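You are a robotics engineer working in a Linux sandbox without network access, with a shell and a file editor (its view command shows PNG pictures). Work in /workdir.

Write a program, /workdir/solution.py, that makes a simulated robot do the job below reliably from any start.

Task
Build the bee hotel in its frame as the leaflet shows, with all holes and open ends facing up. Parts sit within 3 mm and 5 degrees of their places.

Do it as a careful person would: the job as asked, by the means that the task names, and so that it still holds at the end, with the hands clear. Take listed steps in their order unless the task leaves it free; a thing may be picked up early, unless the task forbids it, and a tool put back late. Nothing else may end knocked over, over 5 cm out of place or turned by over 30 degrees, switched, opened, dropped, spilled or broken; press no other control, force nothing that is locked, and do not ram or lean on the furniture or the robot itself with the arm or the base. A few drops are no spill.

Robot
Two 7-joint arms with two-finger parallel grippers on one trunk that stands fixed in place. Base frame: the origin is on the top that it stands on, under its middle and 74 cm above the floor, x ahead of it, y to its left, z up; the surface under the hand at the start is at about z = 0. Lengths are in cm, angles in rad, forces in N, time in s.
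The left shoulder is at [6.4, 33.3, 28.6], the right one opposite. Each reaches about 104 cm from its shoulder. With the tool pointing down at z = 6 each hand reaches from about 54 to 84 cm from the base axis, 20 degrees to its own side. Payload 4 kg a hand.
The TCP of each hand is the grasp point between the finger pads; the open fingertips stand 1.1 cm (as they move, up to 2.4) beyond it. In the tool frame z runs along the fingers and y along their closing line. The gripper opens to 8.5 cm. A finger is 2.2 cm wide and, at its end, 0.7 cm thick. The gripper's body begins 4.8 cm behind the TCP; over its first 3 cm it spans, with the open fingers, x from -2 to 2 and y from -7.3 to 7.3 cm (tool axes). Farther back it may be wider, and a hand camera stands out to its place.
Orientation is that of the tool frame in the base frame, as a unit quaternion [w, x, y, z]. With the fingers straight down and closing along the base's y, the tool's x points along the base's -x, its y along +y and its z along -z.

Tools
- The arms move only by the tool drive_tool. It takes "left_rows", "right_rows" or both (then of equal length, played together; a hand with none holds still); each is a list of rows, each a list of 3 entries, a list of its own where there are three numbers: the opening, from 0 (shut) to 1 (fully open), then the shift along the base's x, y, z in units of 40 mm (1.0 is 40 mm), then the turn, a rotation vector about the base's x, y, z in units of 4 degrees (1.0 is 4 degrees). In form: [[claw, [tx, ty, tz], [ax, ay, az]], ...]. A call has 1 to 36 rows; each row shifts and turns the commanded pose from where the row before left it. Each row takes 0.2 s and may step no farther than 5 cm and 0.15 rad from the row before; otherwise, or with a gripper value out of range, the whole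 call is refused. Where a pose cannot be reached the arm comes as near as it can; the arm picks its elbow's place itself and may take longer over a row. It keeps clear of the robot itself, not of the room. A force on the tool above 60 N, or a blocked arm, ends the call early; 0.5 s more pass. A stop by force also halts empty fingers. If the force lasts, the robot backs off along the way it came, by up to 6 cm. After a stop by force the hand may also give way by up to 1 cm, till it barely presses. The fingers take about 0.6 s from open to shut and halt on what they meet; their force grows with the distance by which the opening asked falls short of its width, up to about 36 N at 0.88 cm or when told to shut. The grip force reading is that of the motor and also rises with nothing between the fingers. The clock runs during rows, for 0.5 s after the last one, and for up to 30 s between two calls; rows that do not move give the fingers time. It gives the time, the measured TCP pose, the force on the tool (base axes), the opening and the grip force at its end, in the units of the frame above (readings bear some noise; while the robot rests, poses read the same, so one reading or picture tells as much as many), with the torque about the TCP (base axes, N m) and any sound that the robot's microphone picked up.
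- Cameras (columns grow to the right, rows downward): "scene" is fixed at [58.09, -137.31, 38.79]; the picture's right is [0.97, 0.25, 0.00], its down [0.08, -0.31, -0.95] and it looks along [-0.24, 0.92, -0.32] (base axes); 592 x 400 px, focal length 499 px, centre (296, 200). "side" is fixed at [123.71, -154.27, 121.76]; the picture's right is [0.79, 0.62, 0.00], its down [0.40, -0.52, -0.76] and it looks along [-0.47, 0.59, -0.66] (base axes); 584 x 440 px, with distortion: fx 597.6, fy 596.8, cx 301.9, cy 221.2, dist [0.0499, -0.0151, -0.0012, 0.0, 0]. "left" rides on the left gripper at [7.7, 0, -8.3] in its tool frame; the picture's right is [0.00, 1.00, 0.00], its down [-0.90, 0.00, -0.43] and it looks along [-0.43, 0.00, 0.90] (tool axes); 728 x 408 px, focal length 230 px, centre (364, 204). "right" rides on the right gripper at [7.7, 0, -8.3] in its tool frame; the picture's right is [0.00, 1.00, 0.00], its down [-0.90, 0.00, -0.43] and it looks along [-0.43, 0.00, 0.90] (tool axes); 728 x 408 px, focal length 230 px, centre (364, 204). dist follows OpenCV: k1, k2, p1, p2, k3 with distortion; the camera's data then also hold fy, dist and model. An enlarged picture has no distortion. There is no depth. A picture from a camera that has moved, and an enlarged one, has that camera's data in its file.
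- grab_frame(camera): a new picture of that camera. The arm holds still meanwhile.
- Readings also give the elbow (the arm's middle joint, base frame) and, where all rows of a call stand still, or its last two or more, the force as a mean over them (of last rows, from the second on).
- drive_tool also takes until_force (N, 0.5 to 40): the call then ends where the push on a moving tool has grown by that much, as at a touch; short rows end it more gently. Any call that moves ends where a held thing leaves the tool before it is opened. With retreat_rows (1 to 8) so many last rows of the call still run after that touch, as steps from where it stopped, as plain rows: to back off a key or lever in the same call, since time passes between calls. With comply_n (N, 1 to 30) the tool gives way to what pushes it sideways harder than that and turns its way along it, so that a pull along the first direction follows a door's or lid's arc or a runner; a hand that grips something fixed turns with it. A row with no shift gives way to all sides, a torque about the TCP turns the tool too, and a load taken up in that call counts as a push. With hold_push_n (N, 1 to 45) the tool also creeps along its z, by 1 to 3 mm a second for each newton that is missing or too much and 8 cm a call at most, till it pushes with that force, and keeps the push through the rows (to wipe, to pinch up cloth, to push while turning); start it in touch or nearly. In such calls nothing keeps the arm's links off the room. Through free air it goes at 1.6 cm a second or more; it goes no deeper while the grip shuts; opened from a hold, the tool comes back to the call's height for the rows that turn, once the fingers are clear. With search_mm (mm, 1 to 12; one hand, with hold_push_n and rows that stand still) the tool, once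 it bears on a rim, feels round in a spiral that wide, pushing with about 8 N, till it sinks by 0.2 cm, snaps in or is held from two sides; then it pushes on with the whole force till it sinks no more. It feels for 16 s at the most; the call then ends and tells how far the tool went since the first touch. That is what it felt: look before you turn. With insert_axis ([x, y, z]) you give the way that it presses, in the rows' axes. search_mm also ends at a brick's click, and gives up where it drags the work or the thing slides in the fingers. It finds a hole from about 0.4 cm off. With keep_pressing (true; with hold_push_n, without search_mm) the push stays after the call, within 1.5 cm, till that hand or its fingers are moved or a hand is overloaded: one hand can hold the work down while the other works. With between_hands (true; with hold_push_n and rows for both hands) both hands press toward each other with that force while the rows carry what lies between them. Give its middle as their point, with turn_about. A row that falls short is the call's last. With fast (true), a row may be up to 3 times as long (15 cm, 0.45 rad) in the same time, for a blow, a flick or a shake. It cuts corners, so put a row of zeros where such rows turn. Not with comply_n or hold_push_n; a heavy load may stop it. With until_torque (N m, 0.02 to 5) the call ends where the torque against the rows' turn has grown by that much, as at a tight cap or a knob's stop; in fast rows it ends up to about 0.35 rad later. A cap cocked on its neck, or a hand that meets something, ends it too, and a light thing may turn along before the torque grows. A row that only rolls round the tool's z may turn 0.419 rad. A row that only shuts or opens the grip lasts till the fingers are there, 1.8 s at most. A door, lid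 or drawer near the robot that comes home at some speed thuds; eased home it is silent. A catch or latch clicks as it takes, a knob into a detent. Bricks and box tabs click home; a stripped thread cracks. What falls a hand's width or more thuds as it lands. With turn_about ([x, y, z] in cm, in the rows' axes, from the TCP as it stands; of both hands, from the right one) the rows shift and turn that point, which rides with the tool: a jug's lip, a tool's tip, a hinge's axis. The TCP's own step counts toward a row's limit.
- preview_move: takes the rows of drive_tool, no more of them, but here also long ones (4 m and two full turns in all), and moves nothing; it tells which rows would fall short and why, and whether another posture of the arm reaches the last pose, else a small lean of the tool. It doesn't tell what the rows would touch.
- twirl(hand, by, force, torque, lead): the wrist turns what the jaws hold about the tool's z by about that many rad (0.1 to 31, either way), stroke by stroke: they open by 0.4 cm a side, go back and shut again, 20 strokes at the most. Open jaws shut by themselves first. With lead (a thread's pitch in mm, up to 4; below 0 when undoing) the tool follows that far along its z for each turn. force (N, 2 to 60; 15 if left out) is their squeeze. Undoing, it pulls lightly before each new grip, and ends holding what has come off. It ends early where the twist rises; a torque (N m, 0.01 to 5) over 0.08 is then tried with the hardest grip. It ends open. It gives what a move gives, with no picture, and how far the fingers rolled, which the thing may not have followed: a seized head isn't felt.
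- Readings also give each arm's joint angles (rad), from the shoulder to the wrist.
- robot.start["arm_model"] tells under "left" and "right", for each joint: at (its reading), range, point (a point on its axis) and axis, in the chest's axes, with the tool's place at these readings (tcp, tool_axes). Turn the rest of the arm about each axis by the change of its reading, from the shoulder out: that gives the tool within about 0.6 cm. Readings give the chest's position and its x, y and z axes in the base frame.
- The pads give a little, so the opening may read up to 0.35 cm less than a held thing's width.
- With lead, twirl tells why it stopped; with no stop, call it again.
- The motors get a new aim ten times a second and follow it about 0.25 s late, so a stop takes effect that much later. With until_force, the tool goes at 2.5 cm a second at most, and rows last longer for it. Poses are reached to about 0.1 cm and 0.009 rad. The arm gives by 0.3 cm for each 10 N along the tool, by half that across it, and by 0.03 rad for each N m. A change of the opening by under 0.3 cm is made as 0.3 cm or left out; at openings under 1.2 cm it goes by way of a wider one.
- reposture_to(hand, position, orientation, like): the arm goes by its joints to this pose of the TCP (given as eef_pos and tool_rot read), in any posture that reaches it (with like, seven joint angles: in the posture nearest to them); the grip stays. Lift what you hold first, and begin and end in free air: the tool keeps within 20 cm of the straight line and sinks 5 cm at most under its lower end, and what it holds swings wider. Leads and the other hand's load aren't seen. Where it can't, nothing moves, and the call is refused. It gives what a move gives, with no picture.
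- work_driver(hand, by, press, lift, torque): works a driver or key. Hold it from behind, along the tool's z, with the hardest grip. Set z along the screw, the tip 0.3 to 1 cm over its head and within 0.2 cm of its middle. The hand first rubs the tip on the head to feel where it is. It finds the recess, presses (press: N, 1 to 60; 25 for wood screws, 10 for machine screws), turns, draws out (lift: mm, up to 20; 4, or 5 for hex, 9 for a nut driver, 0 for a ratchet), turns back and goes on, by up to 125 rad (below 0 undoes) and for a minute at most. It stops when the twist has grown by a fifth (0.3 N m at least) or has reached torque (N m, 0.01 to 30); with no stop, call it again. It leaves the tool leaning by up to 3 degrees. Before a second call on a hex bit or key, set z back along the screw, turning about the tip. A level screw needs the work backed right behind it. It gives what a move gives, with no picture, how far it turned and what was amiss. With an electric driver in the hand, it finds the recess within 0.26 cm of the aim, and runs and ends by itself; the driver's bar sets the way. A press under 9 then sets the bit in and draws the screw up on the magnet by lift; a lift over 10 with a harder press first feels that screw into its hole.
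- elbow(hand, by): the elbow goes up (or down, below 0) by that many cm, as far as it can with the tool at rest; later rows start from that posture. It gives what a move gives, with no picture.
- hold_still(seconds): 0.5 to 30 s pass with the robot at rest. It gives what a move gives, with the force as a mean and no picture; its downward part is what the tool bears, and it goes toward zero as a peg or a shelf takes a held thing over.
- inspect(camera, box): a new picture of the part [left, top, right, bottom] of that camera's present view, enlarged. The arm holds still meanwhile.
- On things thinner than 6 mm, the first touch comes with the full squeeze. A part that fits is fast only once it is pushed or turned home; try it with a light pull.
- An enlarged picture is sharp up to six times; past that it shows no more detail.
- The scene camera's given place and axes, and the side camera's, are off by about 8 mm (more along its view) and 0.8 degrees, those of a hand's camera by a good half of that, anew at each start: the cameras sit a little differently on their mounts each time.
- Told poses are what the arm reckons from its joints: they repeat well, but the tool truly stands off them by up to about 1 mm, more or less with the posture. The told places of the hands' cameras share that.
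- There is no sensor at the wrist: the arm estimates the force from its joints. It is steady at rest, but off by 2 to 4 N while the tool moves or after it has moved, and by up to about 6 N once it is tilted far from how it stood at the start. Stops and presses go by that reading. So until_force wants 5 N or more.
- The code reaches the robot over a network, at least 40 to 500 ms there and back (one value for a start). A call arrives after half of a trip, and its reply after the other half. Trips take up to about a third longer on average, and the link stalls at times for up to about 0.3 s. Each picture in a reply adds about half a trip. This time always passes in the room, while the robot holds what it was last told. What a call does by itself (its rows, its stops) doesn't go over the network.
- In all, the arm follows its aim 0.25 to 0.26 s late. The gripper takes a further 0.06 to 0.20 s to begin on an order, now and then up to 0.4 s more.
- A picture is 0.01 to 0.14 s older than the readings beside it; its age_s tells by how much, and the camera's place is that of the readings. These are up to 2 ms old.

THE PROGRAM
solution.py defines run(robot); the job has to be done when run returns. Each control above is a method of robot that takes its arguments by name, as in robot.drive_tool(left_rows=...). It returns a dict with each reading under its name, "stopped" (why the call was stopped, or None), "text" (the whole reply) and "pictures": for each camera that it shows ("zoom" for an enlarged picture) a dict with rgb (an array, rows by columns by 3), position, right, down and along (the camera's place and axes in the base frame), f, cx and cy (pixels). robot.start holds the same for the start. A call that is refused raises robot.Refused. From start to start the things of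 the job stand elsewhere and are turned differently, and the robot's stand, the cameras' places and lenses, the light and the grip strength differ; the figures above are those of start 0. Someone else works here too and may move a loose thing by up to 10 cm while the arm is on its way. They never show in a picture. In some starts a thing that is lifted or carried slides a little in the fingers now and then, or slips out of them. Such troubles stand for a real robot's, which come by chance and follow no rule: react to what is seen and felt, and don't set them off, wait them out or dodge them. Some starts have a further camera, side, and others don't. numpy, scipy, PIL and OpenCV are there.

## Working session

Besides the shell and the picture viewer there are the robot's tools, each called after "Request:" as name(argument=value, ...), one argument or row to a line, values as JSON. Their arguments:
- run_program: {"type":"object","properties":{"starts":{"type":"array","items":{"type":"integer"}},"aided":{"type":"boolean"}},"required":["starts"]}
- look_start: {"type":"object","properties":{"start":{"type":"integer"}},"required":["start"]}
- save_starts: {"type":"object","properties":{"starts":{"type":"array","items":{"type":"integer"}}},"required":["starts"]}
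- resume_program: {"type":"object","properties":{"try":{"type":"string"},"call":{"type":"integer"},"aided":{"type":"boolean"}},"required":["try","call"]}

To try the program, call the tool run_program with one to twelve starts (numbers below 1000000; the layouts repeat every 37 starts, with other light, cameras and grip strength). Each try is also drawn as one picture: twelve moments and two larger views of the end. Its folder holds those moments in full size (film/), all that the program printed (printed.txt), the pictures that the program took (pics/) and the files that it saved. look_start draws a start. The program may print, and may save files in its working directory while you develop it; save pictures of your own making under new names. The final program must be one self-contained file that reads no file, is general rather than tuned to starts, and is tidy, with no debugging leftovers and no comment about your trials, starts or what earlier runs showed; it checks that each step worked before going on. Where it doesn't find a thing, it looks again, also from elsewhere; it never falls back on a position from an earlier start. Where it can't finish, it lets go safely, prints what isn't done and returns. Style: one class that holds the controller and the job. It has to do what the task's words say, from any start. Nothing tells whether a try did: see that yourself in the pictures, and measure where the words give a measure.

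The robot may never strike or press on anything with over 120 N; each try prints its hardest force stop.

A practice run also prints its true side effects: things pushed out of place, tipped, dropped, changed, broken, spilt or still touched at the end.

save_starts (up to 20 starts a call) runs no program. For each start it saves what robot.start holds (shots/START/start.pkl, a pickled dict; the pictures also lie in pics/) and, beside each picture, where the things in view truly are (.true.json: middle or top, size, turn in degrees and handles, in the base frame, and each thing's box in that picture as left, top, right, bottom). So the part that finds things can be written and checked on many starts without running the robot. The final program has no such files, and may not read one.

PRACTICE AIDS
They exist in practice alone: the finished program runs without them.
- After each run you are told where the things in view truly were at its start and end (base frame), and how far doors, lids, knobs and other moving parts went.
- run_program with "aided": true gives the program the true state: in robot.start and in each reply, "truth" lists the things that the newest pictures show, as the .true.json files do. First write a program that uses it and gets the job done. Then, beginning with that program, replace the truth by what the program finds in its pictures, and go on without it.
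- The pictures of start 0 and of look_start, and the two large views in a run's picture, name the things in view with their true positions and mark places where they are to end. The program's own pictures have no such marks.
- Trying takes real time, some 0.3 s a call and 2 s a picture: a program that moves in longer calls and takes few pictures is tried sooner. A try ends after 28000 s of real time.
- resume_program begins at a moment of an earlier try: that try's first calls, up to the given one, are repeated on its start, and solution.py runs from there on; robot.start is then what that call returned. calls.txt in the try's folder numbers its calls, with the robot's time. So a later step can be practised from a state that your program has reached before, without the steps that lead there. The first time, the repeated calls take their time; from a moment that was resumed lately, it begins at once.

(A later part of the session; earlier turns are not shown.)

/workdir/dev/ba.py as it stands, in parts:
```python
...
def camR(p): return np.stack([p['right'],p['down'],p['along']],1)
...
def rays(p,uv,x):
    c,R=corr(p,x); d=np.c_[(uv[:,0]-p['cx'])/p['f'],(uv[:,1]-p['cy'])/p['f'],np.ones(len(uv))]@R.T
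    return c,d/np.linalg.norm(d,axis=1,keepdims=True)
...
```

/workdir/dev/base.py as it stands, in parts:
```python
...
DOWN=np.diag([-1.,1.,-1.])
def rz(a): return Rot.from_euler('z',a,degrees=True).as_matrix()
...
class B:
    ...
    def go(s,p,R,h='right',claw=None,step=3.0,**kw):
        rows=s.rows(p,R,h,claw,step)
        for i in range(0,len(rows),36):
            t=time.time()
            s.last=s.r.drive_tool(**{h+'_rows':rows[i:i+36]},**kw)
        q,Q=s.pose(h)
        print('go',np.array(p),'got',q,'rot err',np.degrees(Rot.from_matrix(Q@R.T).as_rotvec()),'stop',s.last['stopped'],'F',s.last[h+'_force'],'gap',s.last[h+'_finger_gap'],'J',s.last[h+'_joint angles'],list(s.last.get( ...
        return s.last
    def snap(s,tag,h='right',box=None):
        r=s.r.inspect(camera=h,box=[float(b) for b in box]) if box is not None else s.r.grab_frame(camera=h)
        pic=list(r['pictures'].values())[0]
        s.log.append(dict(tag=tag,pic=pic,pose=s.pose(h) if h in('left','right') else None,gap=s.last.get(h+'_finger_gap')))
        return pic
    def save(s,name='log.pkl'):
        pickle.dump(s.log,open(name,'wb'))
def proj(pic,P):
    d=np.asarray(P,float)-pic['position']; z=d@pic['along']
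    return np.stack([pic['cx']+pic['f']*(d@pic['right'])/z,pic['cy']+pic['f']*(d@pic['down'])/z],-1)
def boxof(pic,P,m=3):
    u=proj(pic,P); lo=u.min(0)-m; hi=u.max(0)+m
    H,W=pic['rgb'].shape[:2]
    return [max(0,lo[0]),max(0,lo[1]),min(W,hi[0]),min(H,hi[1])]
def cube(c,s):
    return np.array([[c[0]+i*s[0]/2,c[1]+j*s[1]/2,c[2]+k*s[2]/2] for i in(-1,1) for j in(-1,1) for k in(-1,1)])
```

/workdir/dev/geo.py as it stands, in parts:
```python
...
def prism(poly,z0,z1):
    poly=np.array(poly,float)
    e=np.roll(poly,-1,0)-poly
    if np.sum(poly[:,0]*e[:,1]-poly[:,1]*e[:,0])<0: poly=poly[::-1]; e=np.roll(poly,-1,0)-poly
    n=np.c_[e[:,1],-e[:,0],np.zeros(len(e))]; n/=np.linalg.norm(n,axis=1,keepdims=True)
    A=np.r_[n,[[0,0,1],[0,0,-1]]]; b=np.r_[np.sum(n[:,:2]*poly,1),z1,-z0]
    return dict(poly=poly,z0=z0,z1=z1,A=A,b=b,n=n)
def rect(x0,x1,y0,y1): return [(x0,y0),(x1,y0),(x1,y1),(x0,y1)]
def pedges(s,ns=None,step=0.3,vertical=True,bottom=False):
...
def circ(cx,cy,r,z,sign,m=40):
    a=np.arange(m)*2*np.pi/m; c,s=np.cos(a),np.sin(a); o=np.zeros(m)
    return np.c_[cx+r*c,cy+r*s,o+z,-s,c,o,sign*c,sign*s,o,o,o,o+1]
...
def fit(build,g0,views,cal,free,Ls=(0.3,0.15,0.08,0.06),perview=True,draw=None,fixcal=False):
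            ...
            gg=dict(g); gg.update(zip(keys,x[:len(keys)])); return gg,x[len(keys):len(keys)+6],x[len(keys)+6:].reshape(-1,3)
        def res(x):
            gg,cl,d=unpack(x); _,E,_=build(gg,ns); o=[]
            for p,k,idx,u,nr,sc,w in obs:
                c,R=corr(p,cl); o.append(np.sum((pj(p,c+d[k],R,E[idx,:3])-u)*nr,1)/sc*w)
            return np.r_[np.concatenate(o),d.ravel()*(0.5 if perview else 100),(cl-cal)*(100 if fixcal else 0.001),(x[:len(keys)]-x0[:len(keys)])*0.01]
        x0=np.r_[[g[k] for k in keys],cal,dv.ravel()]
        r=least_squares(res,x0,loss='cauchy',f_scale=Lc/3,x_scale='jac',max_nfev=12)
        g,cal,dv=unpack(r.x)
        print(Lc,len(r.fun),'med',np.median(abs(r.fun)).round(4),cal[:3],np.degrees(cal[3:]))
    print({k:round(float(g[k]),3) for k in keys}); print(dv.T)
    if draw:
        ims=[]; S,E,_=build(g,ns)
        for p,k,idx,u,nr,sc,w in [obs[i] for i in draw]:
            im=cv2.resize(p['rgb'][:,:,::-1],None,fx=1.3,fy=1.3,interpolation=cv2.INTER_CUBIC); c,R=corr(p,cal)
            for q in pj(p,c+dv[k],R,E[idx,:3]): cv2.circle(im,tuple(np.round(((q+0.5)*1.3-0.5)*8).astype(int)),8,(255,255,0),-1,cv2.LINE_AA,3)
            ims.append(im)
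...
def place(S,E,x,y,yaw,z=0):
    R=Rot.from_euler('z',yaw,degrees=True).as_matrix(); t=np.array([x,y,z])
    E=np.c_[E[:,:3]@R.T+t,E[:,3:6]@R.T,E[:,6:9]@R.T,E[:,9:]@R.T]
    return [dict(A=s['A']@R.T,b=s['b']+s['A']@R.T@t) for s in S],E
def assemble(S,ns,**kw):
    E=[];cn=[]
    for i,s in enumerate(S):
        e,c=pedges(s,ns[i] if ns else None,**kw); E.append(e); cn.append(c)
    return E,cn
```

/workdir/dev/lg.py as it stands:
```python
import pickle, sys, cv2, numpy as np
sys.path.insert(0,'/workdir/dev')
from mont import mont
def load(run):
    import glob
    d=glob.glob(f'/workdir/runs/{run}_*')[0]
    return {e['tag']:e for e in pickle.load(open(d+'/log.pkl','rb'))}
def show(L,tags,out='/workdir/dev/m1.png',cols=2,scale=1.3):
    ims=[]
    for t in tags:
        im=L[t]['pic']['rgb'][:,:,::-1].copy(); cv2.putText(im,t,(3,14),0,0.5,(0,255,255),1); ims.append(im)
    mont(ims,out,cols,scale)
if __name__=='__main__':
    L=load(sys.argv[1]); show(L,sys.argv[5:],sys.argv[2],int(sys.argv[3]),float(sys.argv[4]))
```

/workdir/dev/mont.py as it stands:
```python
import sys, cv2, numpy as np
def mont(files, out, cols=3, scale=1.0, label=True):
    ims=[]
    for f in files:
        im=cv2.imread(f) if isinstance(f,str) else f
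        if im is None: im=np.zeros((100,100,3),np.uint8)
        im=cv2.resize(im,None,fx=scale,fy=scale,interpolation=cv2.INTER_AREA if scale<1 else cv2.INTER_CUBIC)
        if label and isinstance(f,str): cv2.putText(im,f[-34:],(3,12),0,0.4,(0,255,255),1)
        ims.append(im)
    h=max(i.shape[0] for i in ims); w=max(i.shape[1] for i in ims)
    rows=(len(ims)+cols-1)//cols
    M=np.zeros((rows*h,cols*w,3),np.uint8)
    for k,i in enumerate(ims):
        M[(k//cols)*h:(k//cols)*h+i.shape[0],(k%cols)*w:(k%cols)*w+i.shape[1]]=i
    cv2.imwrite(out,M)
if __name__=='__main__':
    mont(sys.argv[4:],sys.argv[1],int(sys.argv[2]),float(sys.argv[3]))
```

```bash
cd /workdir; head -62 runs/007_start0/printed.txt | cut -c1-135; python3 dev/lg.py 007 dev/m1.png 3 0.85 s1 s0.6 s0.3 s0.1 h1 h0.6 h0.3 h0.1 h0
```

```text
go [ 42 -50  16] got [ 42.01 -49.96  15.92] rot err [-0.324  0.     0.   ] stop None F [-0.7, -4.7, 0.7] gap 8.53 J [-0.347, 0.389, 0.1
[0.03, 0, 0] [0, 0, 0] [ 42.03 -49.99  15.92] [-0.32  0.   -0.08] [-0.349, 0.389, 0.124, 1.899, -0.058, 0.853, -1.073] [-1.1, -4.8, 0.9
[0.03, 0, 0] [0, 0, 0] [ 42.03 -49.99  15.92] [-0.32  0.   -0.08] [-0.349, 0.389, 0.124, 1.899, -0.058, 0.853, -1.073] [-1.1, -4.8, 0.9
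[0.03, 0, 0] [0, 0, 0] [ 42.12 -49.97  15.92] [-0.32  0.   -0.08] [-0.347, 0.391, 0.124, 1.897, -0.058, 0.855, -1.075] [-0.8, -4.7, 1.0
[0.03, 0, 0] [0, 0, 0] [ 42.1  -49.98  15.91] [-0.32  0.   -0.08] [-0.347, 0.391, 0.124, 1.897, -0.058, 0.855, -1.075] [-0.8, -4.7, 1.0
[0.03, 0, 0] [0, 0, 0] [ 42.11 -49.98  15.92] [-0.32  0.   -0.08] [-0.347, 0.391, 0.124, 1.897, -0.058, 0.855, -1.075] [-0.8, -4.6, 1.1
[0.03, 0, 0] [0, 0, 0] [ 42.23 -49.95  15.92] [-0.32  0.   -0.08] [-0.346, 0.393, 0.124, 1.894, -0.058, 0.857, -1.077] [-0.7, -4.6, 1.0
[0.03, 0, 0] [0, 0, 0] [ 42.22 -49.95  15.91] [-0.32  0.   -0.08] [-0.346, 0.393, 0.124, 1.894, -0.058, 0.855, -1.077] [-0.7, -4.7, 1.0
[0.03, 0, 0] [0, 0, 0] [ 42.22 -49.95  15.91] [-0.32  0.   -0.08] [-0.346, 0.393, 0.124, 1.894, -0.058, 0.855, -1.077] [-0.7, -4.6, 1.0
[-0.03, 0, 0] [0, 0, 0] [ 42.22 -49.95  15.91] [-0.32  0.   -0.08] [-0.346, 0.393, 0.124, 1.894, -0.058, 0.855, -1.077] [-0.7, -4.6, 0.
[-0.03, 0, 0] [0, 0, 0] [ 42.22 -49.95  15.91] [-0.32  0.   -0.08] [-0.346, 0.393, 0.124, 1.894, -0.058, 0.855, -1.077] [-0.7, -4.6, 0.
[-0.03, 0, 0] [0, 0, 0] [ 42.22 -49.95  15.91] [-0.32  0.   -0.08] [-0.346, 0.393, 0.124, 1.894, -0.058, 0.855, -1.077] [-0.7, -4.6, 0.
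[-0.03, 0, 0] [0, 0, 0] [ 42.12 -49.98  16.03] [-0.32  0.   -0.16] [-0.347, 0.389, 0.124, 1.895, -0.058, 0.859, -1.075] [-0.5, -4.4, 0.
[-0.03, 0, 0] [0, 0, 0] [ 42.13 -49.98  16.02] [-0.32  0.   -0.16] [-0.347, 0.389, 0.124, 1.895, -0.058, 0.859, -1.075] [-0.5, -4.3, 0.
[-0.03, 0, 0] [0, 0, 0] [ 42.13 -49.98  16.02] [-0.32  0.   -0.16] [-0.347, 0.389, 0.124, 1.895, -0.058, 0.859, -1.075] [-0.5, -4.4, 0.
[-0.03, 0, 0] [0, 0, 0] [ 42.02 -49.99  16.  ] [-0.32  0.   -0.16] [-0.349, 0.387, 0.124, 1.899, -0.058, 0.857, -1.073] [-0.1, -3.7, 0.
[-0.03, 0, 0] [0, 0, 0] [ 42.03 -49.98  16.01] [-0.32  0.   -0.16] [-0.347, 0.387, 0.124, 1.897, -0.058, 0.857, -1.073] [-0.1, -3.7, 0.
[0, 0.03, 0] [0, 0, 0] [ 42.03 -49.98  16.01] [-0.32  0.   -0.16] [-0.347, 0.387, 0.124, 1.897, -0.058, 0.857, -1.073] [-0.1, -3.7, 0.6
[0, 0.03, 0] [0, 0, 0] [ 42.   -49.89  16.  ] [-0.32  0.   -0.16] [-0.346, 0.386, 0.124, 1.901, -0.056, 0.855, -1.075] [-0.4, -3.6, 0.8
[0, 0.03, 0] [0, 0, 0] [ 42.   -49.91  16.01] [-0.32  0.   -0.16] [-0.346, 0.386, 0.124, 1.901, -0.058, 0.855, -1.075] [-0.5, -3.6, 0.8
[0, 0.03, 0] [0, 0, 0] [ 42.   -49.91  16.01] [-0.32  0.   -0.16] [-0.346, 0.386, 0.124, 1.901, -0.058, 0.855, -1.075] [-0.5, -3.6, 0.8
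[0, 0.03, 0] [0, 0, 0] [ 41.95 -49.79  15.98] [-0.32  0.   -0.16] [-0.344, 0.386, 0.124, 1.902, -0.056, 0.855, -1.077] [-0.4, -3.6, 0.8
[0, 0.03, 0] [0, 0, 0] [ 41.95 -49.8   15.99] [-0.32  0.   -0.16] [-0.344, 0.386, 0.124, 1.902, -0.056, 0.855, -1.077] [-0.4, -3.6, 0.8
[0, 0.03, 0] [0, 0, 0] [ 41.95 -49.8   15.99] [-0.32  0.   -0.16] [-0.344, 0.386, 0.124, 1.902, -0.056, 0.855, -1.077] [-0.4, -3.7, 0.8
[0, 0.03, 0] [0, 0, 0] [ 42.02 -49.74  15.99] [-0.32  0.   -0.16] [-0.342, 0.386, 0.124, 1.902, -0.056, 0.855, -1.079] [-0.8, -3.9, -0.
[0, -0.03, 0] [0, 0, 0] [ 42.   -49.75  15.99] [-0.32  0.   -0.16] [-0.342, 0.386, 0.124, 1.902, -0.056, 0.855, -1.079] [-0.7, -3.9, -0
[0, -0.03, 0] [0, 0, 0] [ 42.   -49.75  15.99] [-0.32  0.   -0.16] [-0.342, 0.386, 0.124, 1.902, -0.056, 0.855, -1.079] [-0.8, -3.9, -0
[0, -0.03, 0] [0, 0, 0] [ 42.02 -49.85  16.  ] [-0.32  0.   -0.16] [-0.346, 0.386, 0.124, 1.901, -0.058, 0.855, -1.077] [-0.9, -3.9, -0
[0, -0.03, 0] [0, 0, 0] [ 42.02 -49.84  16.  ] [-0.32  0.   -0.08] [-0.344, 0.386, 0.124, 1.901, -0.058, 0.855, -1.077] [-0.9, -3.9, -0
[0, -0.03, 0] [0, 0, 0] [ 42.02 -49.84  16.  ] [-0.32  0.   -0.08] [-0.344, 0.386, 0.124, 1.901, -0.058, 0.855, -1.077] [-0.9, -3.9, -0
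[0, -0.03, 0] [0, 0, 0] [ 42.07 -49.95  16.  ] [-0.24 -0.08 -0.08] [-0.347, 0.387, 0.124, 1.897, -0.058, 0.857, -1.073] [-0.6, -3.2, -0
[0, -0.03, 0] [0, 0, 0] [ 42.06 -49.94  15.98] [-0.32  0.   -0.08] [-0.346, 0.387, 0.124, 1.899, -0.058, 0.857, -1.075] [-0.6, -3.3, -0
[0, -0.03, 0] [0, 0, 0] [ 42.06 -49.94  15.99] [-0.32  0.   -0.08] [-0.346, 0.387, 0.124, 1.899, -0.058, 0.857, -1.075] [-0.6, -3.3, -0
[0, 0, 0] [0, 0, 0.12] [ 42.06 -49.94  15.98] [-0.32  0.   -0.16] [-0.346, 0.387, 0.124, 1.899, -0.058, 0.857, -1.075] [-0.5, -3.3, -0.
[0, 0, 0] [0, 0, 0.12] [ 42.06 -49.95  15.99] [-0.32  0.   -0.16] [-0.346, 0.387, 0.124, 1.899, -0.058, 0.857, -1.075] [-0.5, -3.3, -0.
[0, 0, 0] [0, 0, 0.12] [ 42.06 -49.95  15.98] [-0.32  0.    0.4 ] [-0.347, 0.387, 0.122, 1.899, -0.056, 0.857, -1.066] [-0.7, -3.9, -0.
[0, 0, 0] [0, 0, 0.12] [ 42.06 -49.95  15.98] [-0.32  0.    0.4 ] [-0.347, 0.387, 0.122, 1.899, -0.056, 0.857, -1.066] [-0.7, -3.9, -0.
[0, 0, 0] [0, 0, 0.12] [ 42.06 -49.94  15.98] [-0.32  0.    0.4 ] [-0.347, 0.387, 0.122, 1.899, -0.056, 0.857, -1.066] [-0.7, -3.9, -0.
[0, 0, 0] [0, 0, 0.12] [ 42.06 -49.94  15.98] [-0.32  0.    0.32] [-0.347, 0.387, 0.122, 1.899, -0.056, 0.857, -1.066] [-0.7, -3.9, -0.
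[0, 0, 0] [0, 0, 0.12] [ 42.06 -49.95  15.98] [-0.32  0.    0.89] [-0.349, 0.387, 0.12, 1.899, -0.056, 0.857, -1.059] [-0.6, -4.3, 0.2]
[0, 0, 0] [0, 0, 0.12] [ 42.06 -49.95  15.98] [-0.32  0.    0.81] [-0.349, 0.387, 0.12, 1.899, -0.056, 0.857, -1.059] [-0.6, -4.3, 0.2]
[0, 0, 0] [0, 0, -0.12] [ 42.06 -49.94  15.98] [-0.32  0.    0.89] [-0.349, 0.387, 0.12, 1.899, -0.056, 0.857, -1.059] [-0.6, -4.4, 0.2
[0, 0, 0] [0, 0, -0.12] [ 42.06 -49.94  15.98] [-0.32  0.    0.89] [-0.349, 0.387, 0.12, 1.899, -0.056, 0.857, -1.059] [-0.6, -4.4, 0.1
[0, 0, 0] [0, 0, -0.12] [ 42.06 -49.94  15.98] [-0.32  0.    0.32] [-0.347, 0.387, 0.122, 1.899, -0.056, 0.857, -1.066] [-0.6, -4.6, -0
[0, 0, 0] [0, 0, -0.12] [ 42.06 -49.94  15.98] [-0.32  0.    0.32] [-0.347, 0.387, 0.122, 1.899, -0.056, 0.857, -1.066] [-0.6, -4.6, -0
[0, 0, 0] [0, 0, -0.12] [ 42.06 -49.94  15.98] [-0.32  0.    0.4 ] [-0.347, 0.387, 0.122, 1.899, -0.056, 0.857, -1.066] [-0.7, -4.6, -0
[0, 0, 0] [0, 0, -0.12] [ 42.06 -49.94  15.98] [-0.32  0.    0.32] [-0.347, 0.387, 0.122, 1.899, -0.056, 0.857, -1.066] [-0.6, -4.7, -0
[0, 0, 0] [0, 0, -0.12] [ 42.06 -49.95  15.98] [-0.32  0.    0.32] [-0.347, 0.387, 0.122, 1.899, -0.056, 0.857, -1.066] [-0.6, -4.7, -0
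[0, 0, 0] [0, 0, -0.12] [ 42.06 -49.94  15.97] [-0.32  0.   -0.16] [-0.346, 0.387, 0.126, 1.899, -0.058, 0.857, -1.075] [-0.7, -4.5, -0
[0, 0, 1] [0, 0, 0] [ 42.01 -50.    16.95] [-0.24 -0.08 -0.16] [-0.346, 0.372, 0.127, 1.883, -0.054, 0.885, -1.075] [-0.7, -4.4, -0.2] 
[0, 0, -1] [0, 0, 0] [ 42.01 -49.91  15.96] [-0.16  0.   -0.16] [-0.344, 0.387, 0.127, 1.899, -0.059, 0.855, -1.073] [-0.8, -2.6, -2.3]
[0, 0, 1] [0, 0, 0] [ 41.98 -49.94  16.99] [-0.24 -0.08 -0.16] [-0.342, 0.37, 0.129, 1.885, -0.056, 0.887, -1.075] [0.5, -2.9, -2.6] 8.
[0, 0, -1] [0, 0, 0] [ 42.01 -49.97  16.  ] [-0.16  0.   -0.16] [-0.344, 0.387, 0.129, 1.899, -0.059, 0.857, -1.072] [-0.4, -2.2, -1.6]
[0, 0, 1] [0, 0, 0] [ 41.98 -49.95  16.96] [-0.24 -0.08 -0.16] [-0.342, 0.372, 0.131, 1.887, -0.056, 0.885, -1.073] [0.3, -2.7, -2.9] 8
[0, 0, -1] [0, 0, 0] [ 41.93 -49.98  15.95] [-0.16  0.   -0.16] [-0.344, 0.387, 0.131, 1.901, -0.061, 0.857, -1.068] [-0.9, -2.4, -2.1]
[0, 0, 0] [0, 0, 2] [ 41.98 -49.97  15.97] [-0.32  0.    1.7 ] [-0.349, 0.387, 0.122, 1.899, -0.056, 0.855, -1.04] [-1.6, -1.9, -1.5] 8
[0, 0, 0] [0, 0, -2] [ 41.99 -49.95  15.96] [-0.24 -0.08  0.  ] [-0.342, 0.387, 0.131, 1.899, -0.061, 0.855, -1.068] [-0.7, -1.9, -1.1]
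[0, 0, 0] [0, 0, 2] [ 41.98 -49.97  15.96] [-0.32  0.    1.62] [-0.347, 0.387, 0.124, 1.899, -0.058, 0.855, -1.04] [-0.2, -2.0, -1.5] 8
[0, 0, 0] [0, 0, -2] [ 41.99 -49.93  15.96] [-0.24 -0.08  0.  ] [-0.342, 0.387, 0.131, 1.901, -0.061, 0.855, -1.066] [-0.3, -1.6, -1.6]
[0, 0, 0] [0, 0, 2] [ 41.99 -49.95  15.95] [-0.24 -0.08  1.94] [-0.347, 0.387, 0.124, 1.899, -0.058, 0.855, -1.037] [-0.6, -1.9, -3.1] 
[0, 0, 0] [0, 0, -2] [ 42.   -49.92  15.95] [-0.24 -0.08  0.  ] [-0.34, 0.387, 0.133, 1.901, -0.063, 0.855, -1.066] [0.1, -1.4, -3.6] 8
[1, 0, 0] [0, 0, 0] [ 43.05 -50.    16.  ] [-0.16  0.    0.  ] [-0.333, 0.407, 0.133, 1.869, -0.063, 0.869, -1.075] [-0.2, -3.5, -2.4] 
```

View /workdir/dev/m1.png

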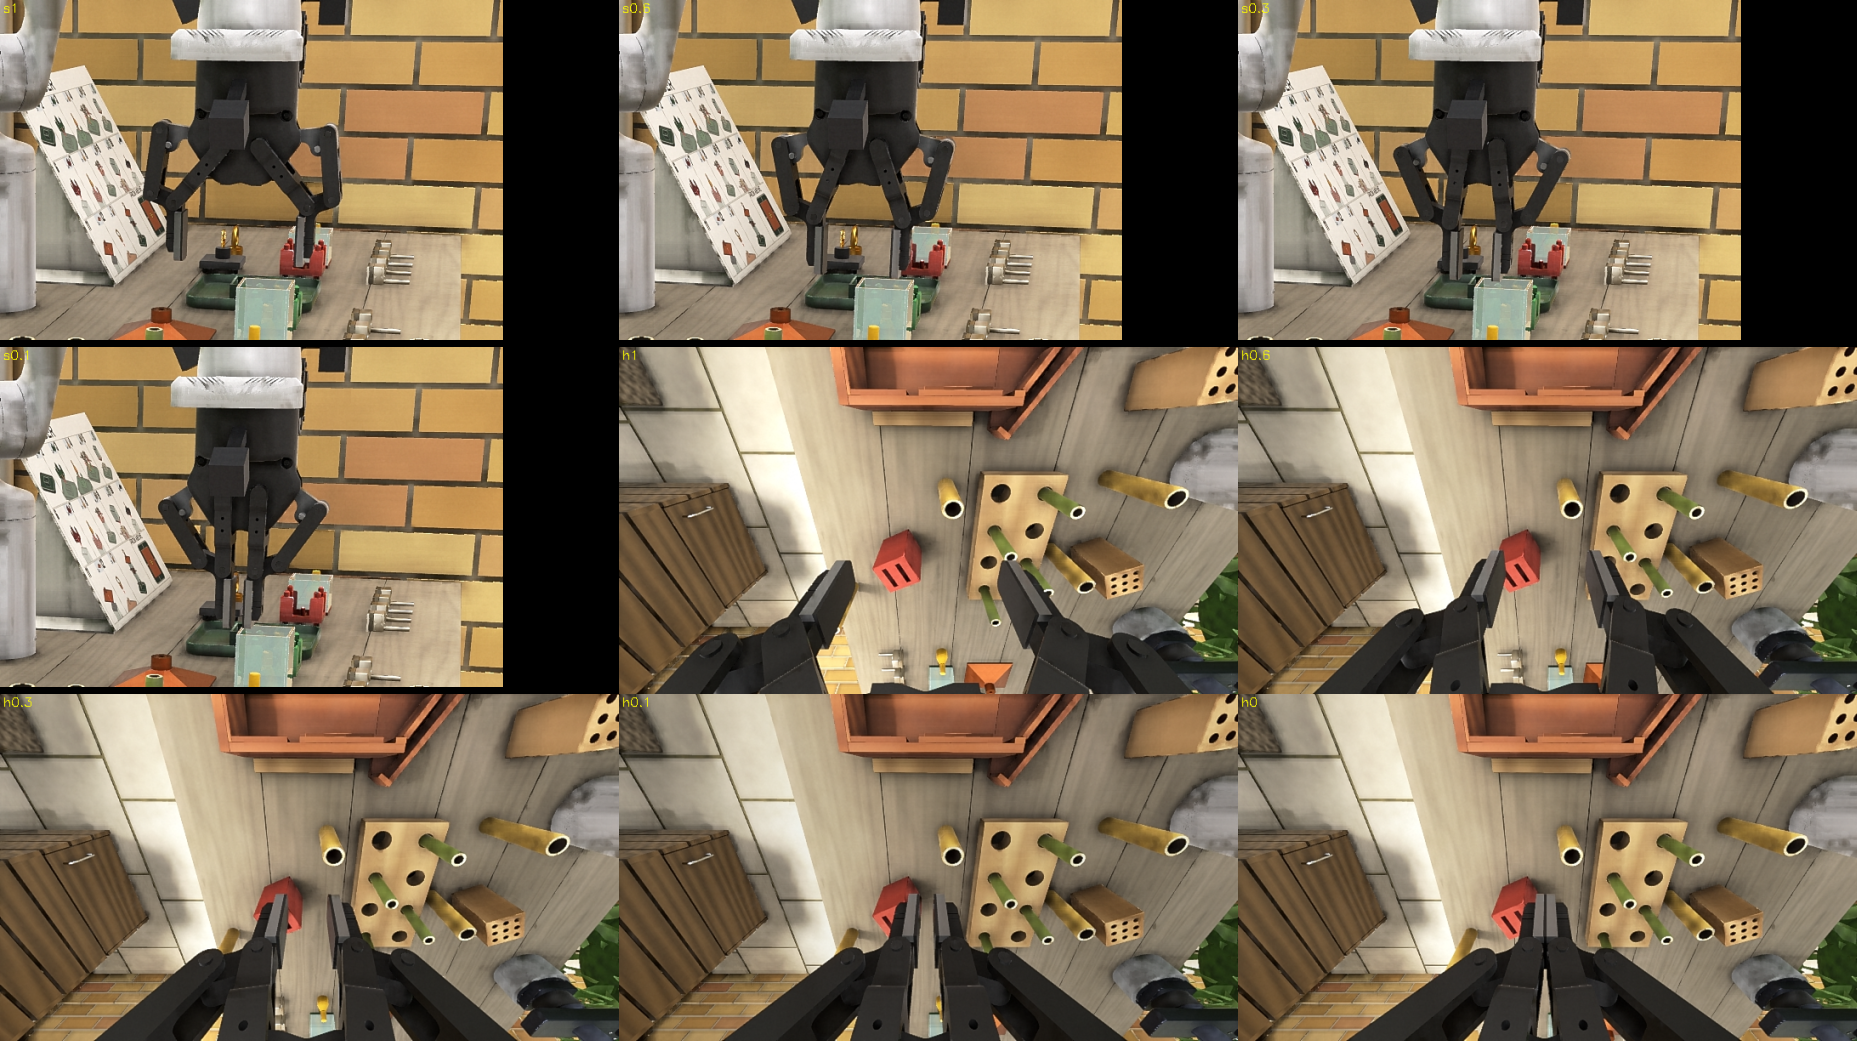

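```bash
cd /workdir; cat dev/base.py > solution.py; cat >> solution.py <<'EOF'
def run(robot):
    b=B(robot)
    b.go([42,30,40],DOWN,h='left')
    def view(tag,tcp,yaw,boxes):
        R=rz(yaw)@DOWN
        b.go(tcp,R); 
        p=b.snap(tag)
        for k,(c,s) in boxes.items():
            if proj(p,np.array(c))[1]>0: b.snap(f'{tag}{k}',box=boxof(p,cube(c,s)))
    O=dict(lace=([49,-19.5,4],[7,7,8]),thick=([42.2,-29.8,4.5],[3,3,9]),thin=([35,-23.7,5],[3,3,9]),log=([57.3,-52.5,4.5],[7,7,9]),drill=([18.5,-42.2,4],[7,7,8]),plate=([55.7,-80.1,2],[8,17,4]))
    sel=lambda *k:{a:O[a] for a in k}
    view('a',[42,-25,20],45,sel('lace','thick','thin'))
    view('b',[47,-27,18],120,sel('lace','thick','thin'))
    view('c',[44,-19,18],200,sel('lace','thick','thin'))
    view('d',[45,-22,18],280,sel('lace','thick','thin'))
    view('e',[57,-52,18],270,sel('log'))
    view('f',[57,-52,18],180,sel('log'))
    view('g',[55,-54,18],70,sel('log'))
    view('h',[55,-79,16],70,sel('plate'))
    view('i',[56,-79,16],0,sel('plate'))
    view('j',[53,-78,16],150,sel('plate'))
    view('k',[55,-77,16],240,sel('plate'))
    view('l',[24,-48,22],200,sel('drill'))
    view('m',[22,-50,22],110,sel('drill'))
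    view('n',[28,-42,22],150,sel('drill'))
    b.go([40,-55,22],rz(90)@DOWN)
    for c in (1,0.62,0.3,0.12,0):
        b.last=robot.drive_tool(right_rows=[[c,[0,0,0],[0,0,0]]])
        b.snap(f'gap{c}',box=[180,200,548,406])
    b.save()
EOF
```

```text
(no output)
```

Request:
run_program(
  starts=[0],
)

```text
start 0: the program ran to its end; ended at 78 s after 62 calls; force stops 0; side effects: none; picture: runs/008_start0/film.png
truly, at the start (base frame, cm): grooved shelf board middle [41.5, -79.0, 3.6], turned 90.0 degrees; plain shelf board middle [36.5, -79.0, 3.6], turned 90.0 degrees; divider board middle [46.5, -83.7, 3.6], turned 90.0 degrees; drilled block middle [17.6, -18.2, 3.7], turned 24.0 degrees; roof board middle [31.5, -79.0, 5.0], turned 90.0 degrees; divider board middle [46.5, -74.3, 3.6], turned 90.0 degrees; drilled block middle [18.5, -42.2, 3.7], turned -82.0 degrees; roof board middle [26.5, -79.0, 5.0], turned 90.0 degrees; lacewing block middle [49.0, -19.5, 3.7], turned -154.0 degrees; cane plate middle [55.7, -80.1, 1.7], turned 87.0 degrees; thick bamboo cane middle [42.2, -29.8, 4.5], turned -79.0 degrees; thin bamboo cane middle [29.0, -29.5, 4.5], turned 90.0 degrees; thin bamboo cane middle [35.0, -23.7, 4.5], turned 90.0 degrees; thick bamboo cane middle [24.3, -19.0, 4.5], turned -38.0 degrees; thick bamboo cane middle [58.9, -10.7, 4.5], turned 53.0 degrees; thin bamboo cane middle [29.0, -17.9, 4.5], turned 90.0 degrees
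truly, at the end (base frame, cm): grooved shelf board middle [41.5, -79.0, 3.6], turned 90.0 degrees; plain shelf board middle [36.5, -79.0, 3.6], turned 90.0 degrees; divider board middle [46.5, -83.7, 3.6], turned 90.0 degrees; drilled block middle [17.6, -18.2, 3.7], turned 24.0 degrees; roof board middle [31.5, -79.0, 5.0], turned 90.0 degrees; divider board middle [46.5, -74.3, 3.6], turned 90.0 degrees; drilled block middle [18.5, -42.2, 3.7], turned -82.0 degrees; roof board middle [26.5, -79.0, 5.0], turned 90.0 degrees; lacewing block middle [49.0, -19.5, 3.7], turned -154.0 degrees; cane plate middle [55.7, -80.1, 1.7], turned 87.0 degrees; thick bamboo cane middle [42.2, -29.8, 4.5], turned -79.0 degrees; thin bamboo cane middle [29.0, -29.5, 4.5], turned 90.0 degrees; thin bamboo cane middle [35.0, -23.7, 4.5], turned 90.0 degrees; thick bamboo cane middle [24.3, -19.0, 4.5], turned -38.0 degrees; thick bamboo cane middle [58.9, -10.7, 4.5], turned 53.0 degrees; thin bamboo cane middle [29.0, -17.9, 4.5], turned 90.0 degrees
42  0.157  0.098] stop None F [0.0, -3.3, -2.3] gap 8.53 J [-0.026, 0.408, -0.232, 1.803, 0.113, 0.946, -1.297] [] t 12.1 2.3
go [ 44 -19  18] got [ 44.1  -19.01  18.08] rot err [-0.093 -0.133 -0.077] stop None F [-1.1, -2.7, -1.5] gap 8.53 J [-0.084, 0.445, -0.602, 1.822, 0.304, 0.967, -0.3] [] t 17.0 2.5
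go [ 45 -22  18] got [ 44.96 -22.    17.92] rot err [-0.014  0.161 -0.022] stop None F [-0.1, -0.5, -1.5] gap 8.53 J [-0.379, 0.567, -0.967, 1.817, 0.534, 1.049, 0.949] [] t 21.9 2.8
go [ 57 -52  18] got [ 56.88 -52.04  18.  ] rot err [0.081 0.243 0.081] stop None F [1.0, -2.6, -2.8] gap 8.53 J [-0.791, 0.824, -0.867, 1.311, 0.623, 1.286, 1.487] [] t 26.8 2.5
go [ 57 -52  18] got [ 57.07 -51.95  18.13] rot err [-0.115 -0.115 -0.115] stop None F [-1.4, -3.2, -1.3] gap 8.53 J [-0.618, 0.712, -0.483, 1.321, 0.335, 1.187, 0.108] [] t 31.2 2.8
go [ 55 -54  18] got [ 54.93 -54.04  17.92] rot err [ 0.131 -0.188 -0.363] stop None F [1.6, -2.7, -1.3] gap 8.53 J [-0.405, 0.634, 0.01, 1.388, -0.01, 1.121, -1.508] [] t 35.9 2.5
go [ 55 -79  16] got [ 55.04 -79.01  16.03] rot err [0.347 0.103 0.369] stop None F [0.1, -2.9, -1.8] gap 8.53 J [-0.75, 1.031, 0.028, 0.639, -0.028, 1.477, -1.147] [] t 39.5 1.6
go [ 56 -79  16] got [ 56.02 -79.02  15.99] rot err [-0.115  0.229 -0.344] stop None F [-1.6, -2.8, -2.0] gap 8.53 J [-0.681, 1.056, 0.246, 0.595, -0.211, 1.506, -2.328] [] t 43.3 2.7
go [ 53 -78  16] got [ 53.12 -77.96  16.05] rot err [-0.081  0.14   0.204] stop None F [-0.3, -5.2, -2.5] gap 8.53 J [-0.853, 0.972, -0.265, 0.799, 0.223, 1.393, 0.141] [] t 49.2 3.9
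go [ 55 -77  16] got [ 54.93 -77.03  16.01] rot err [-0.099 -0.057  0.257] stop None F [-3.4, -2.2, -2.4] gap 8.53 J [-0.895, 1.025, -0.522, 0.754, 0.447, 1.442, 1.595] [] t 53.6 3.1
go [ 24 -48  22] got [ 24.04 -47.88  22.04] rot err [ 0.133 -0.093  0.036] stop None F [-1.3, -2.7, -1.7] gap 8.53 J [-1.271, -0.059, -0.531, 2.215, -0.042, 0.979, 1.114] [] t 58.4 3.1
go [ 22 -50  22] got [ 21.88 -50.03  22.  ] rot err [-0.009 -0.413 -0.05 ] stop None F [-0.6, -3.2, -2.2] gap 8.53 J [-1.349, -0.065, -0.48, 2.222, -0.044, 0.974, -0.33] [] t 62.8 3.1
go [ 28 -42  22] got [ 28.03 -41.94  22.08] rot err [-0.383  0.34  -0.018] stop None F [1.0, -3.4, -0.9] gap 8.53 J [-1.091, -0.045, -0.67, 2.199, -0.024, 0.981, -0.089] [] t 65.9 2.0
go [ 40 -55  22] got [ 40.03 -55.08  21.9 ] rot err [ 0.324 -0.162 -0.162] stop None F [-1.7, -2.8, -2.8] gap 8.53 J [-0.935, 0.365, -0.476, 1.758, 0.182, 1.065, -1.173] [] t 69.5 2.5
```

```bash
cd /workdir; python3 dev/lg.py 008 dev/m1.png 3 0.75 blace cthick cthin elog hplate ldrill gap1 gap0.3 gap0.12; cd dev; python3 - <<'EOF'
from ba import *
for run in('005','006','007','008'):
    L=load(run); T=[];W=[]
    for e in L.values():
        if e['pose'] is None: continue
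        p,R=e['pose']; T.append(R.T@(e['pic']['position']-p)); W.append(R.T@camR(e['pic']))
    T=np.array(T);W=Rot.from_matrix(np.array(W)); print(run,T.mean(0),T.std(0)); print(W.mean().as_matrix().round(5).tolist(), np.degrees((W*W.mean().inv()).as_rotvec()).std(0))
for s in range(0,20,3):
    st=pickle.load(open(f'/workdir/shots/{s}/start.pkl','rb'))
    for h in('right','left'):
        q=st[h+'_tool_rot'];R=Rot.from_quat(q[1:]+q[:1]).as_matrix(); p=st['pictures'][h]
        print(s,h,R.T@(p['position']-st[h+'_eef_pos']),R.T@p['along'],end=' | ')
    print()
EOF
```

```text
005 [ 7.784 -0.077 -8.343] [0.011 0.03  0.029]
[[-0.00039, -0.90259, -0.4305], [1.0, -0.00016, -0.00057], [0.00045, -0.4305, 0.90259]] [0.062 0.082 0.035]
006 [ 7.798 -0.077 -8.322] [0.038 0.048 0.024]
[[-0.0001, -0.90229, -0.43113], [1.0, -0.0002, 0.00019], [-0.00026, -0.43113, 0.90229]] [0.081 0.116 0.148]
007 [ 7.788 -0.076 -8.322] [0.    0.005 0.003]
[[0.00029, -0.9031, -0.42943], [1.0, 0.00052, -0.00043], [0.00062, -0.42943, 0.9031]] [0.001 0.003 0.007]
008 [ 7.786 -0.062 -8.338] [0.027 0.03  0.024]
[[-9e-05, -0.90276, -0.43015], [1.0, 5e-05, -0.00033], [0.00032, -0.43015, 0.90276]] [0.068 0.098 0.118]
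0 right [ 7.773 -0.07  -8.356] [-0.43  -0.002  0.903] | 0 left [ 7.6  -0.07 -8.24] [-0.431 -0.001  0.902] | 
3 right [ 7.79 -0.07 -8.35] [-0.431 -0.     0.902] | 3 left [ 7.58 -0.09 -8.24] [-0.432 -0.001  0.902] | 
6 right [ 7.77 -0.07 -8.35] [-0.43   0.001  0.903] | 6 left [ 7.57 -0.09 -8.26] [-0.43   0.001  0.903] | 
9 right [ 7.797 -0.077 -8.334] [-0.431 -0.     0.903] | 9 left [ 7.59 -0.08 -8.23] [-0.431 -0.002  0.902] | 
12 right [ 7.8   -0.096 -8.33 ] [-0.432  0.     0.902] | 12 left [ 7.564 -0.046 -8.245] [-0.431 -0.     0.902] | 
15 right [ 7.77 -0.07 -8.32] [-0.431  0.001  0.902] | 15 left [ 7.56 -0.09 -8.22] [-0.432  0.001  0.902] | 
18 right [ 7.77 -0.08 -8.32] [-0.431 -0.     0.902] | 18 left [ 7.574 -0.046 -8.255] [-0.431 -0.     0.902] | 
```

View /workdir/dev/m1.png

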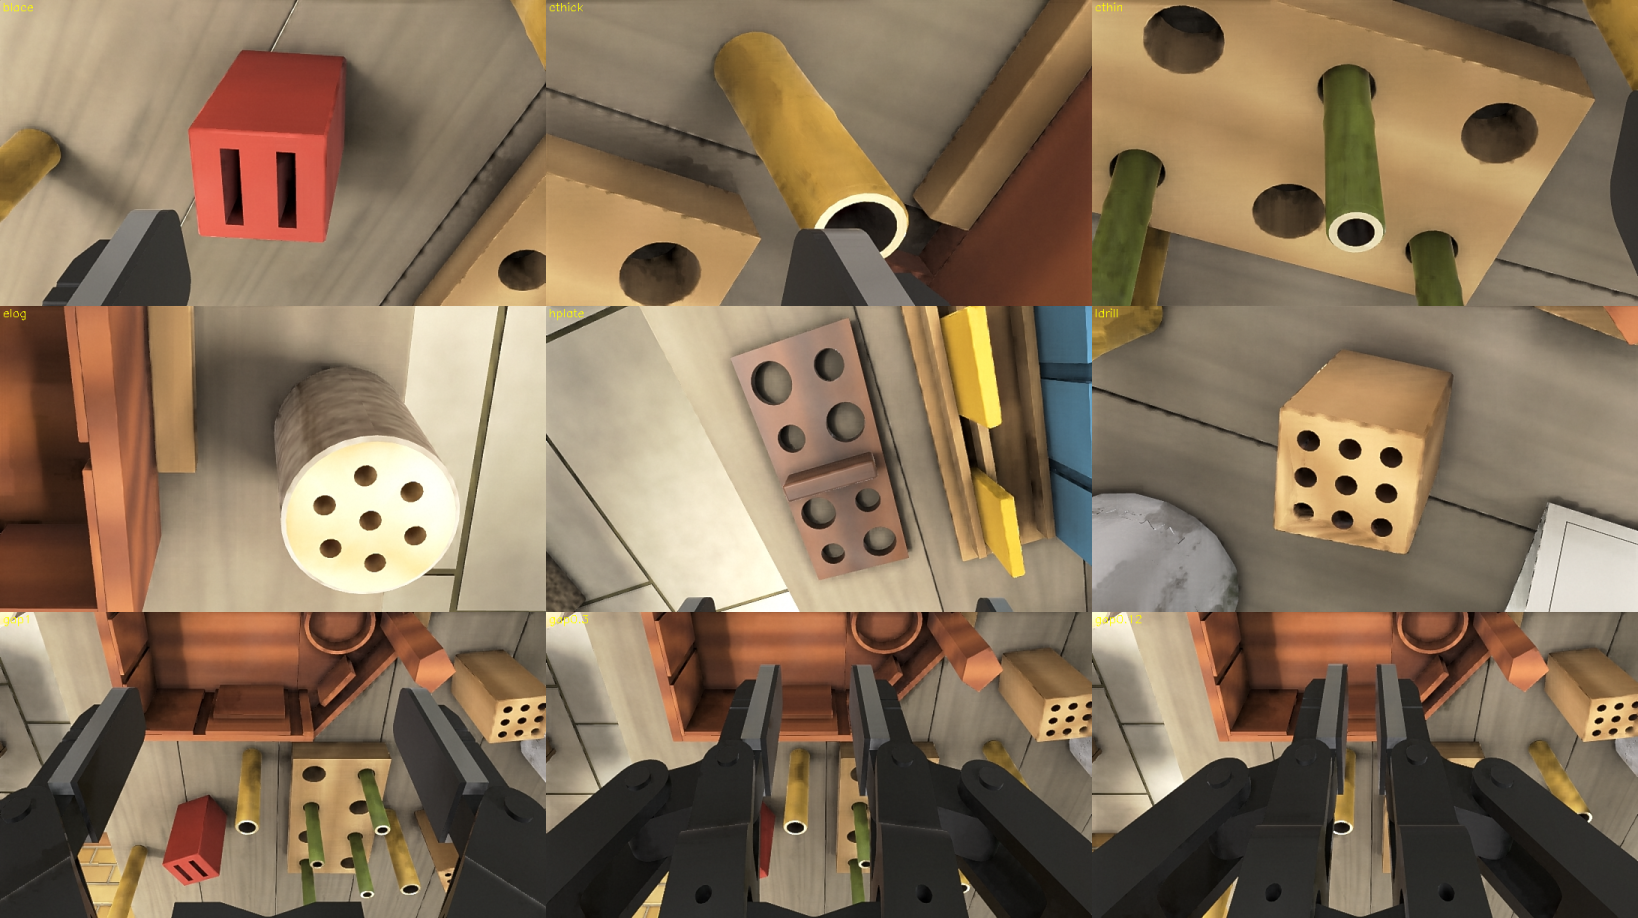

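```bash
cd /workdir/dev; sed -i 's/d.ravel()\*(0.5 if perview else 100)/np.repeat(d.ravel(),8)*(0.6 if perview else 100)/; s/(cl-cal)\*(100 if fixcal else 0.001)/np.zeros(6) if fixcal else (cl-cal)*0.001/; s/gg,cl,d=unpack(x); _,E,_/gg,cl,d=unpack(x); cl=cal if fixcal else cl; _,E,_/; s/g,cal,dv=unpack(r.x)/g,c2,dv=unpack(r.x); cal=cal if fixcal else c2/' geo.py
cat > fparts2.py <<'EOF'
from geo import *
import shutil
L=load('008'); L6=load('006'); cal=np.load('/workdir/dev/cal0.npy'); cal[3:]=np.radians([-0.32,0.305,-0.087])
def V(k): return [e['pic'] for t,e in L.items() if t.endswith(k)]
def plate(g,ns):
    G=type('G',(),g)
    S=[prism(rect(-G.a,G.a,-G.b,G.b),0,G.t),prism(rect(-G.ha,G.ha,-G.hb,G.hb),G.t,G.H)]
    E,cn=assemble(S,ns,bottom=False)
    for x,y,r in((-G.x0,-G.y1,G.r0),(-G.x0,-G.y0,G.r1),(-G.x0,G.y0,G.r0),(-G.x0,G.y1,G.r1)):
        for s in(1,-1): E.append(circ(s*x,s*y,r,G.t,-1))
    S,E=place(S,np.concatenate(E),G.X,G.Y,G.yaw); return S,E,cn
g=dict(X=55.75,Y=-80.15,yaw=-3,a=3.7,b=8.3,t=1.0,ha=2.95,hb=0.52,H=3.4,x0=1.85,y0=2.8,y1=6.3,r0=0.9,r1=1.25)
fit(plate,g,V('plate')+[L6['fz0']['pic'],L6['gz0']['pic']],cal,list(g),Ls=(0.2,0.1,0.06),fixcal=True)
def lace(g,ns):
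    G=type('G',(),g); S=[prism(rect(-G.a,G.a,-G.b,G.b),0,G.H)]
    E,cn=assemble(S,ns)
    for s in(-1,1):
        e,_=pedges(prism(rect(s*G.s0,s*G.s1,-G.sl,G.sl),0,G.H),[10]*4,vertical=False); e[:,6:9]*=-1; E.append(e)
    S,E=place(S,np.concatenate(E),G.X,G.Y,G.yaw); return S,E,cn
g=dict(X=49.05,Y=-19.55,yaw=-154,a=2.43,b=2.4,H=7.4,s0=0.65,s1=1.35,sl=1.55)
fit(lace,g,V('lace'),cal,list(g),Ls=(0.25,0.1,0.06),fixcal=True,draw=[0,1]); shutil.copy('m1.png','t1.png')
def drill(g,ns):
    G=type('G',(),g); S=[prism(rect(-G.a,G.a,-G.b,G.b),0,G.H)]
    E,cn=assemble(S,ns)
    for i in range(9): E.append(circ(g[f'x{i}'],g[f'y{i}'],G.r,G.H,-1,24))
    S,E=place(S,np.concatenate(E),G.X,G.Y,G.yaw); return S,E,cn
g=dict(X=18.55,Y=-42.25,yaw=-82,a=2.43,b=2.4,H=7.4,r=0.38)
for i in range(9): g[f'x{i}']=(i%3-1)*1.4; g[f'y{i}']=(i//3-1)*1.4
fit(drill,g,V('drill'),cal,list(g),Ls=(0.25,0.15,0.1,0.06),fixcal=True,draw=[0,1]); shutil.copy('m1.png','t2.png')
def cane(g,ns):
    G=type('G',(),g); E=[circ(G.X,G.Y,G.ro,G.H,1),circ(G.X,G.Y,G.ri,G.H,-1)]
    return [],np.concatenate(E),None
for k,g in(('thick',dict(X=42.25,Y=-29.85,ro=1.19,ri=0.9,H=8.9)),('thin',dict(X=35.05,Y=-23.75,ro=0.84,ri=0.55,H=8.9))):
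    fit(cane,g,V(k),cal,list(g),Ls=(0.2,0.12,0.06),fixcal=True)
def tri(*o):
    A=np.zeros((3,3));b=np.zeros(3)
    for p,u,v in o:
        c,d=rays(p,np.array([[u,v]]),cal); M=np.eye(3)-np.outer(d,d); A+=M;b+=M@c
    return np.linalg.solve(A,b)
C=tri((L['elog']['pic'],370/.75,(520-306)/.75),(L6['hz2']['pic'],(1158-910)/1.25,(1969-1530)/1.25)); print(C)
c,d=rays(L['elog']['pic'],np.array([[365,476-306],[412,491-306],[415,535-306],[375,562-306],[330,548-306],[324,505-306]])/.75,cal); Q=c+d*((C[2]-c[2])/d[:,2:])-C
def log(g,ns):
    G=type('G',(),g); E=[circ(G.X,G.Y,G.ro,G.H,1,100)]+[circ(G.X+g[f'x{i}'],G.Y+g[f'y{i}'],G.r,G.H,-1,24) for i in range(7)]
    return [],np.concatenate(E),None
g=dict(X=C[0],Y=C[1],H=C[2],ro=2.65,r=0.33,x6=0,y6=0)
for i in range(6): g[f'x{i}'],g[f'y{i}']=Q[i,:2]
g,_=fit(log,g,V('log')+[L6['hz2']['pic']],cal,list(g),Ls=(0.2,0.12,0.06),fixcal=True,draw=[0,1]); shutil.copy('m1.png','t3.png')
print([(round(np.hypot(g[f'x{i}'],g[f'y{i}']),3),round(np.degrees(np.arctan2(g[f'y{i}'],g[f'x{i}'])),1)) for i in range(7)])
mont(['t1.png','t2.png','t3.png'],'m1.png',1,0.8)
EOF
python3 fparts2.py | grep -v med
```

```text
{'X': 55.727, 'Y': -80.17, 'yaw': -3.122, 'a': 3.694, 'b': 8.354, 't': 0.736, 'ha': 2.94, 'hb': 0.572, 'H': 3.086, 'x0': 1.85, 'y0': 2.8, 'y1': 6.3, 'r0': 0.9, 'r1': 1.25}
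[[ 0.003 -0.005 -0.022  0.008  0.003  0.007]
 [ 0.001  0.006 -0.008 -0.014  0.031 -0.004]
 [-0.004  0.022  0.013 -0.006 -0.034 -0.001]]
{'X': 49.133, 'Y': -19.565, 'yaw': -153.723, 'a': 2.424, 'b': 2.407, 'H': 7.062, 's0': 0.65, 's1': 1.35, 'sl': 1.55}
[[ 0.035  0.005 -0.011 -0.015]
 [-0.007  0.006  0.007 -0.006]
 [ 0.02  -0.008 -0.011  0.003]]
{'X': 18.535, 'Y': -42.246, 'yaw': -82.512, 'a': 2.427, 'b': 2.393, 'H': 7.061, 'r': 0.38, 'x0': -1.4, 'y0': -1.4, 'x1': -0.0, 'y1': -1.4, 'x2': 1.4, 'y2': -1.4, 'x3': -1.4, 'y3': 0.0, 'x4': -0.0, 'y4': -0.0, 'x5': 1.4, 'y5': 0.0, 'x6': -1.4, 'y6': 1.4, 'x7': 0.0, 'y7': 1.4, 'x8': 1.4, 'y8': 1.4}
[[-0.009  0.007  0.002]
 [ 0.005 -0.015  0.007]
 [-0.005  0.002  0.003]]
{'X': 42.288, 'Y': -29.872, 'ro': 1.101, 'ri': 0.869, 'H': 8.658}
[[ 0.018  0.004 -0.005 -0.016]
 [-0.014  0.019  0.004 -0.007]
 [ 0.01  -0.018 -0.     0.005]]
{'X': 35.031, 'Y': -23.704, 'ro': 0.751, 'ri': 0.52, 'H': 8.649}
[[ 0.014  0.008 -0.006 -0.017]
 [-0.024  0.021  0.013 -0.012]
 [ 0.003 -0.015  0.004  0.006]]
[ 60.538 -53.728   7.637]
{'X': 60.542, 'Y': -53.737, 'H': 7.585, 'ro': 2.687, 'r': 0.332, 'x6': 0.024, 'y6': -0.018, 'x0': -0.242, 'y0': 1.46, 'x1': 1.172, 'y1': 0.951, 'x2': 1.439, 'y2': -0.53, 'x3': 0.29, 'y3': -1.499, 'x4': -1.126, 'y4': -0.988, 'x5': -1.392, 'y5': 0.492}
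[[-0.005  0.005  0.015 -0.015]
 [-0.007  0.015 -0.027  0.012]
 [ 0.013  0.006 -0.001 -0.049]]
[(np.float64(1.48), np.float64(99.4)), (np.float64(1.51), np.float64(39.1)), (np.float64(1.534), np.float64(-20.2)), (np.float64(1.527), np.float64(-79.1)), (np.float64(1.499), np.float64(-138.7)), (np.float64(1.477), np.float64(160.5)), (np.float64(0.03), np.float64(-37.3))]
```

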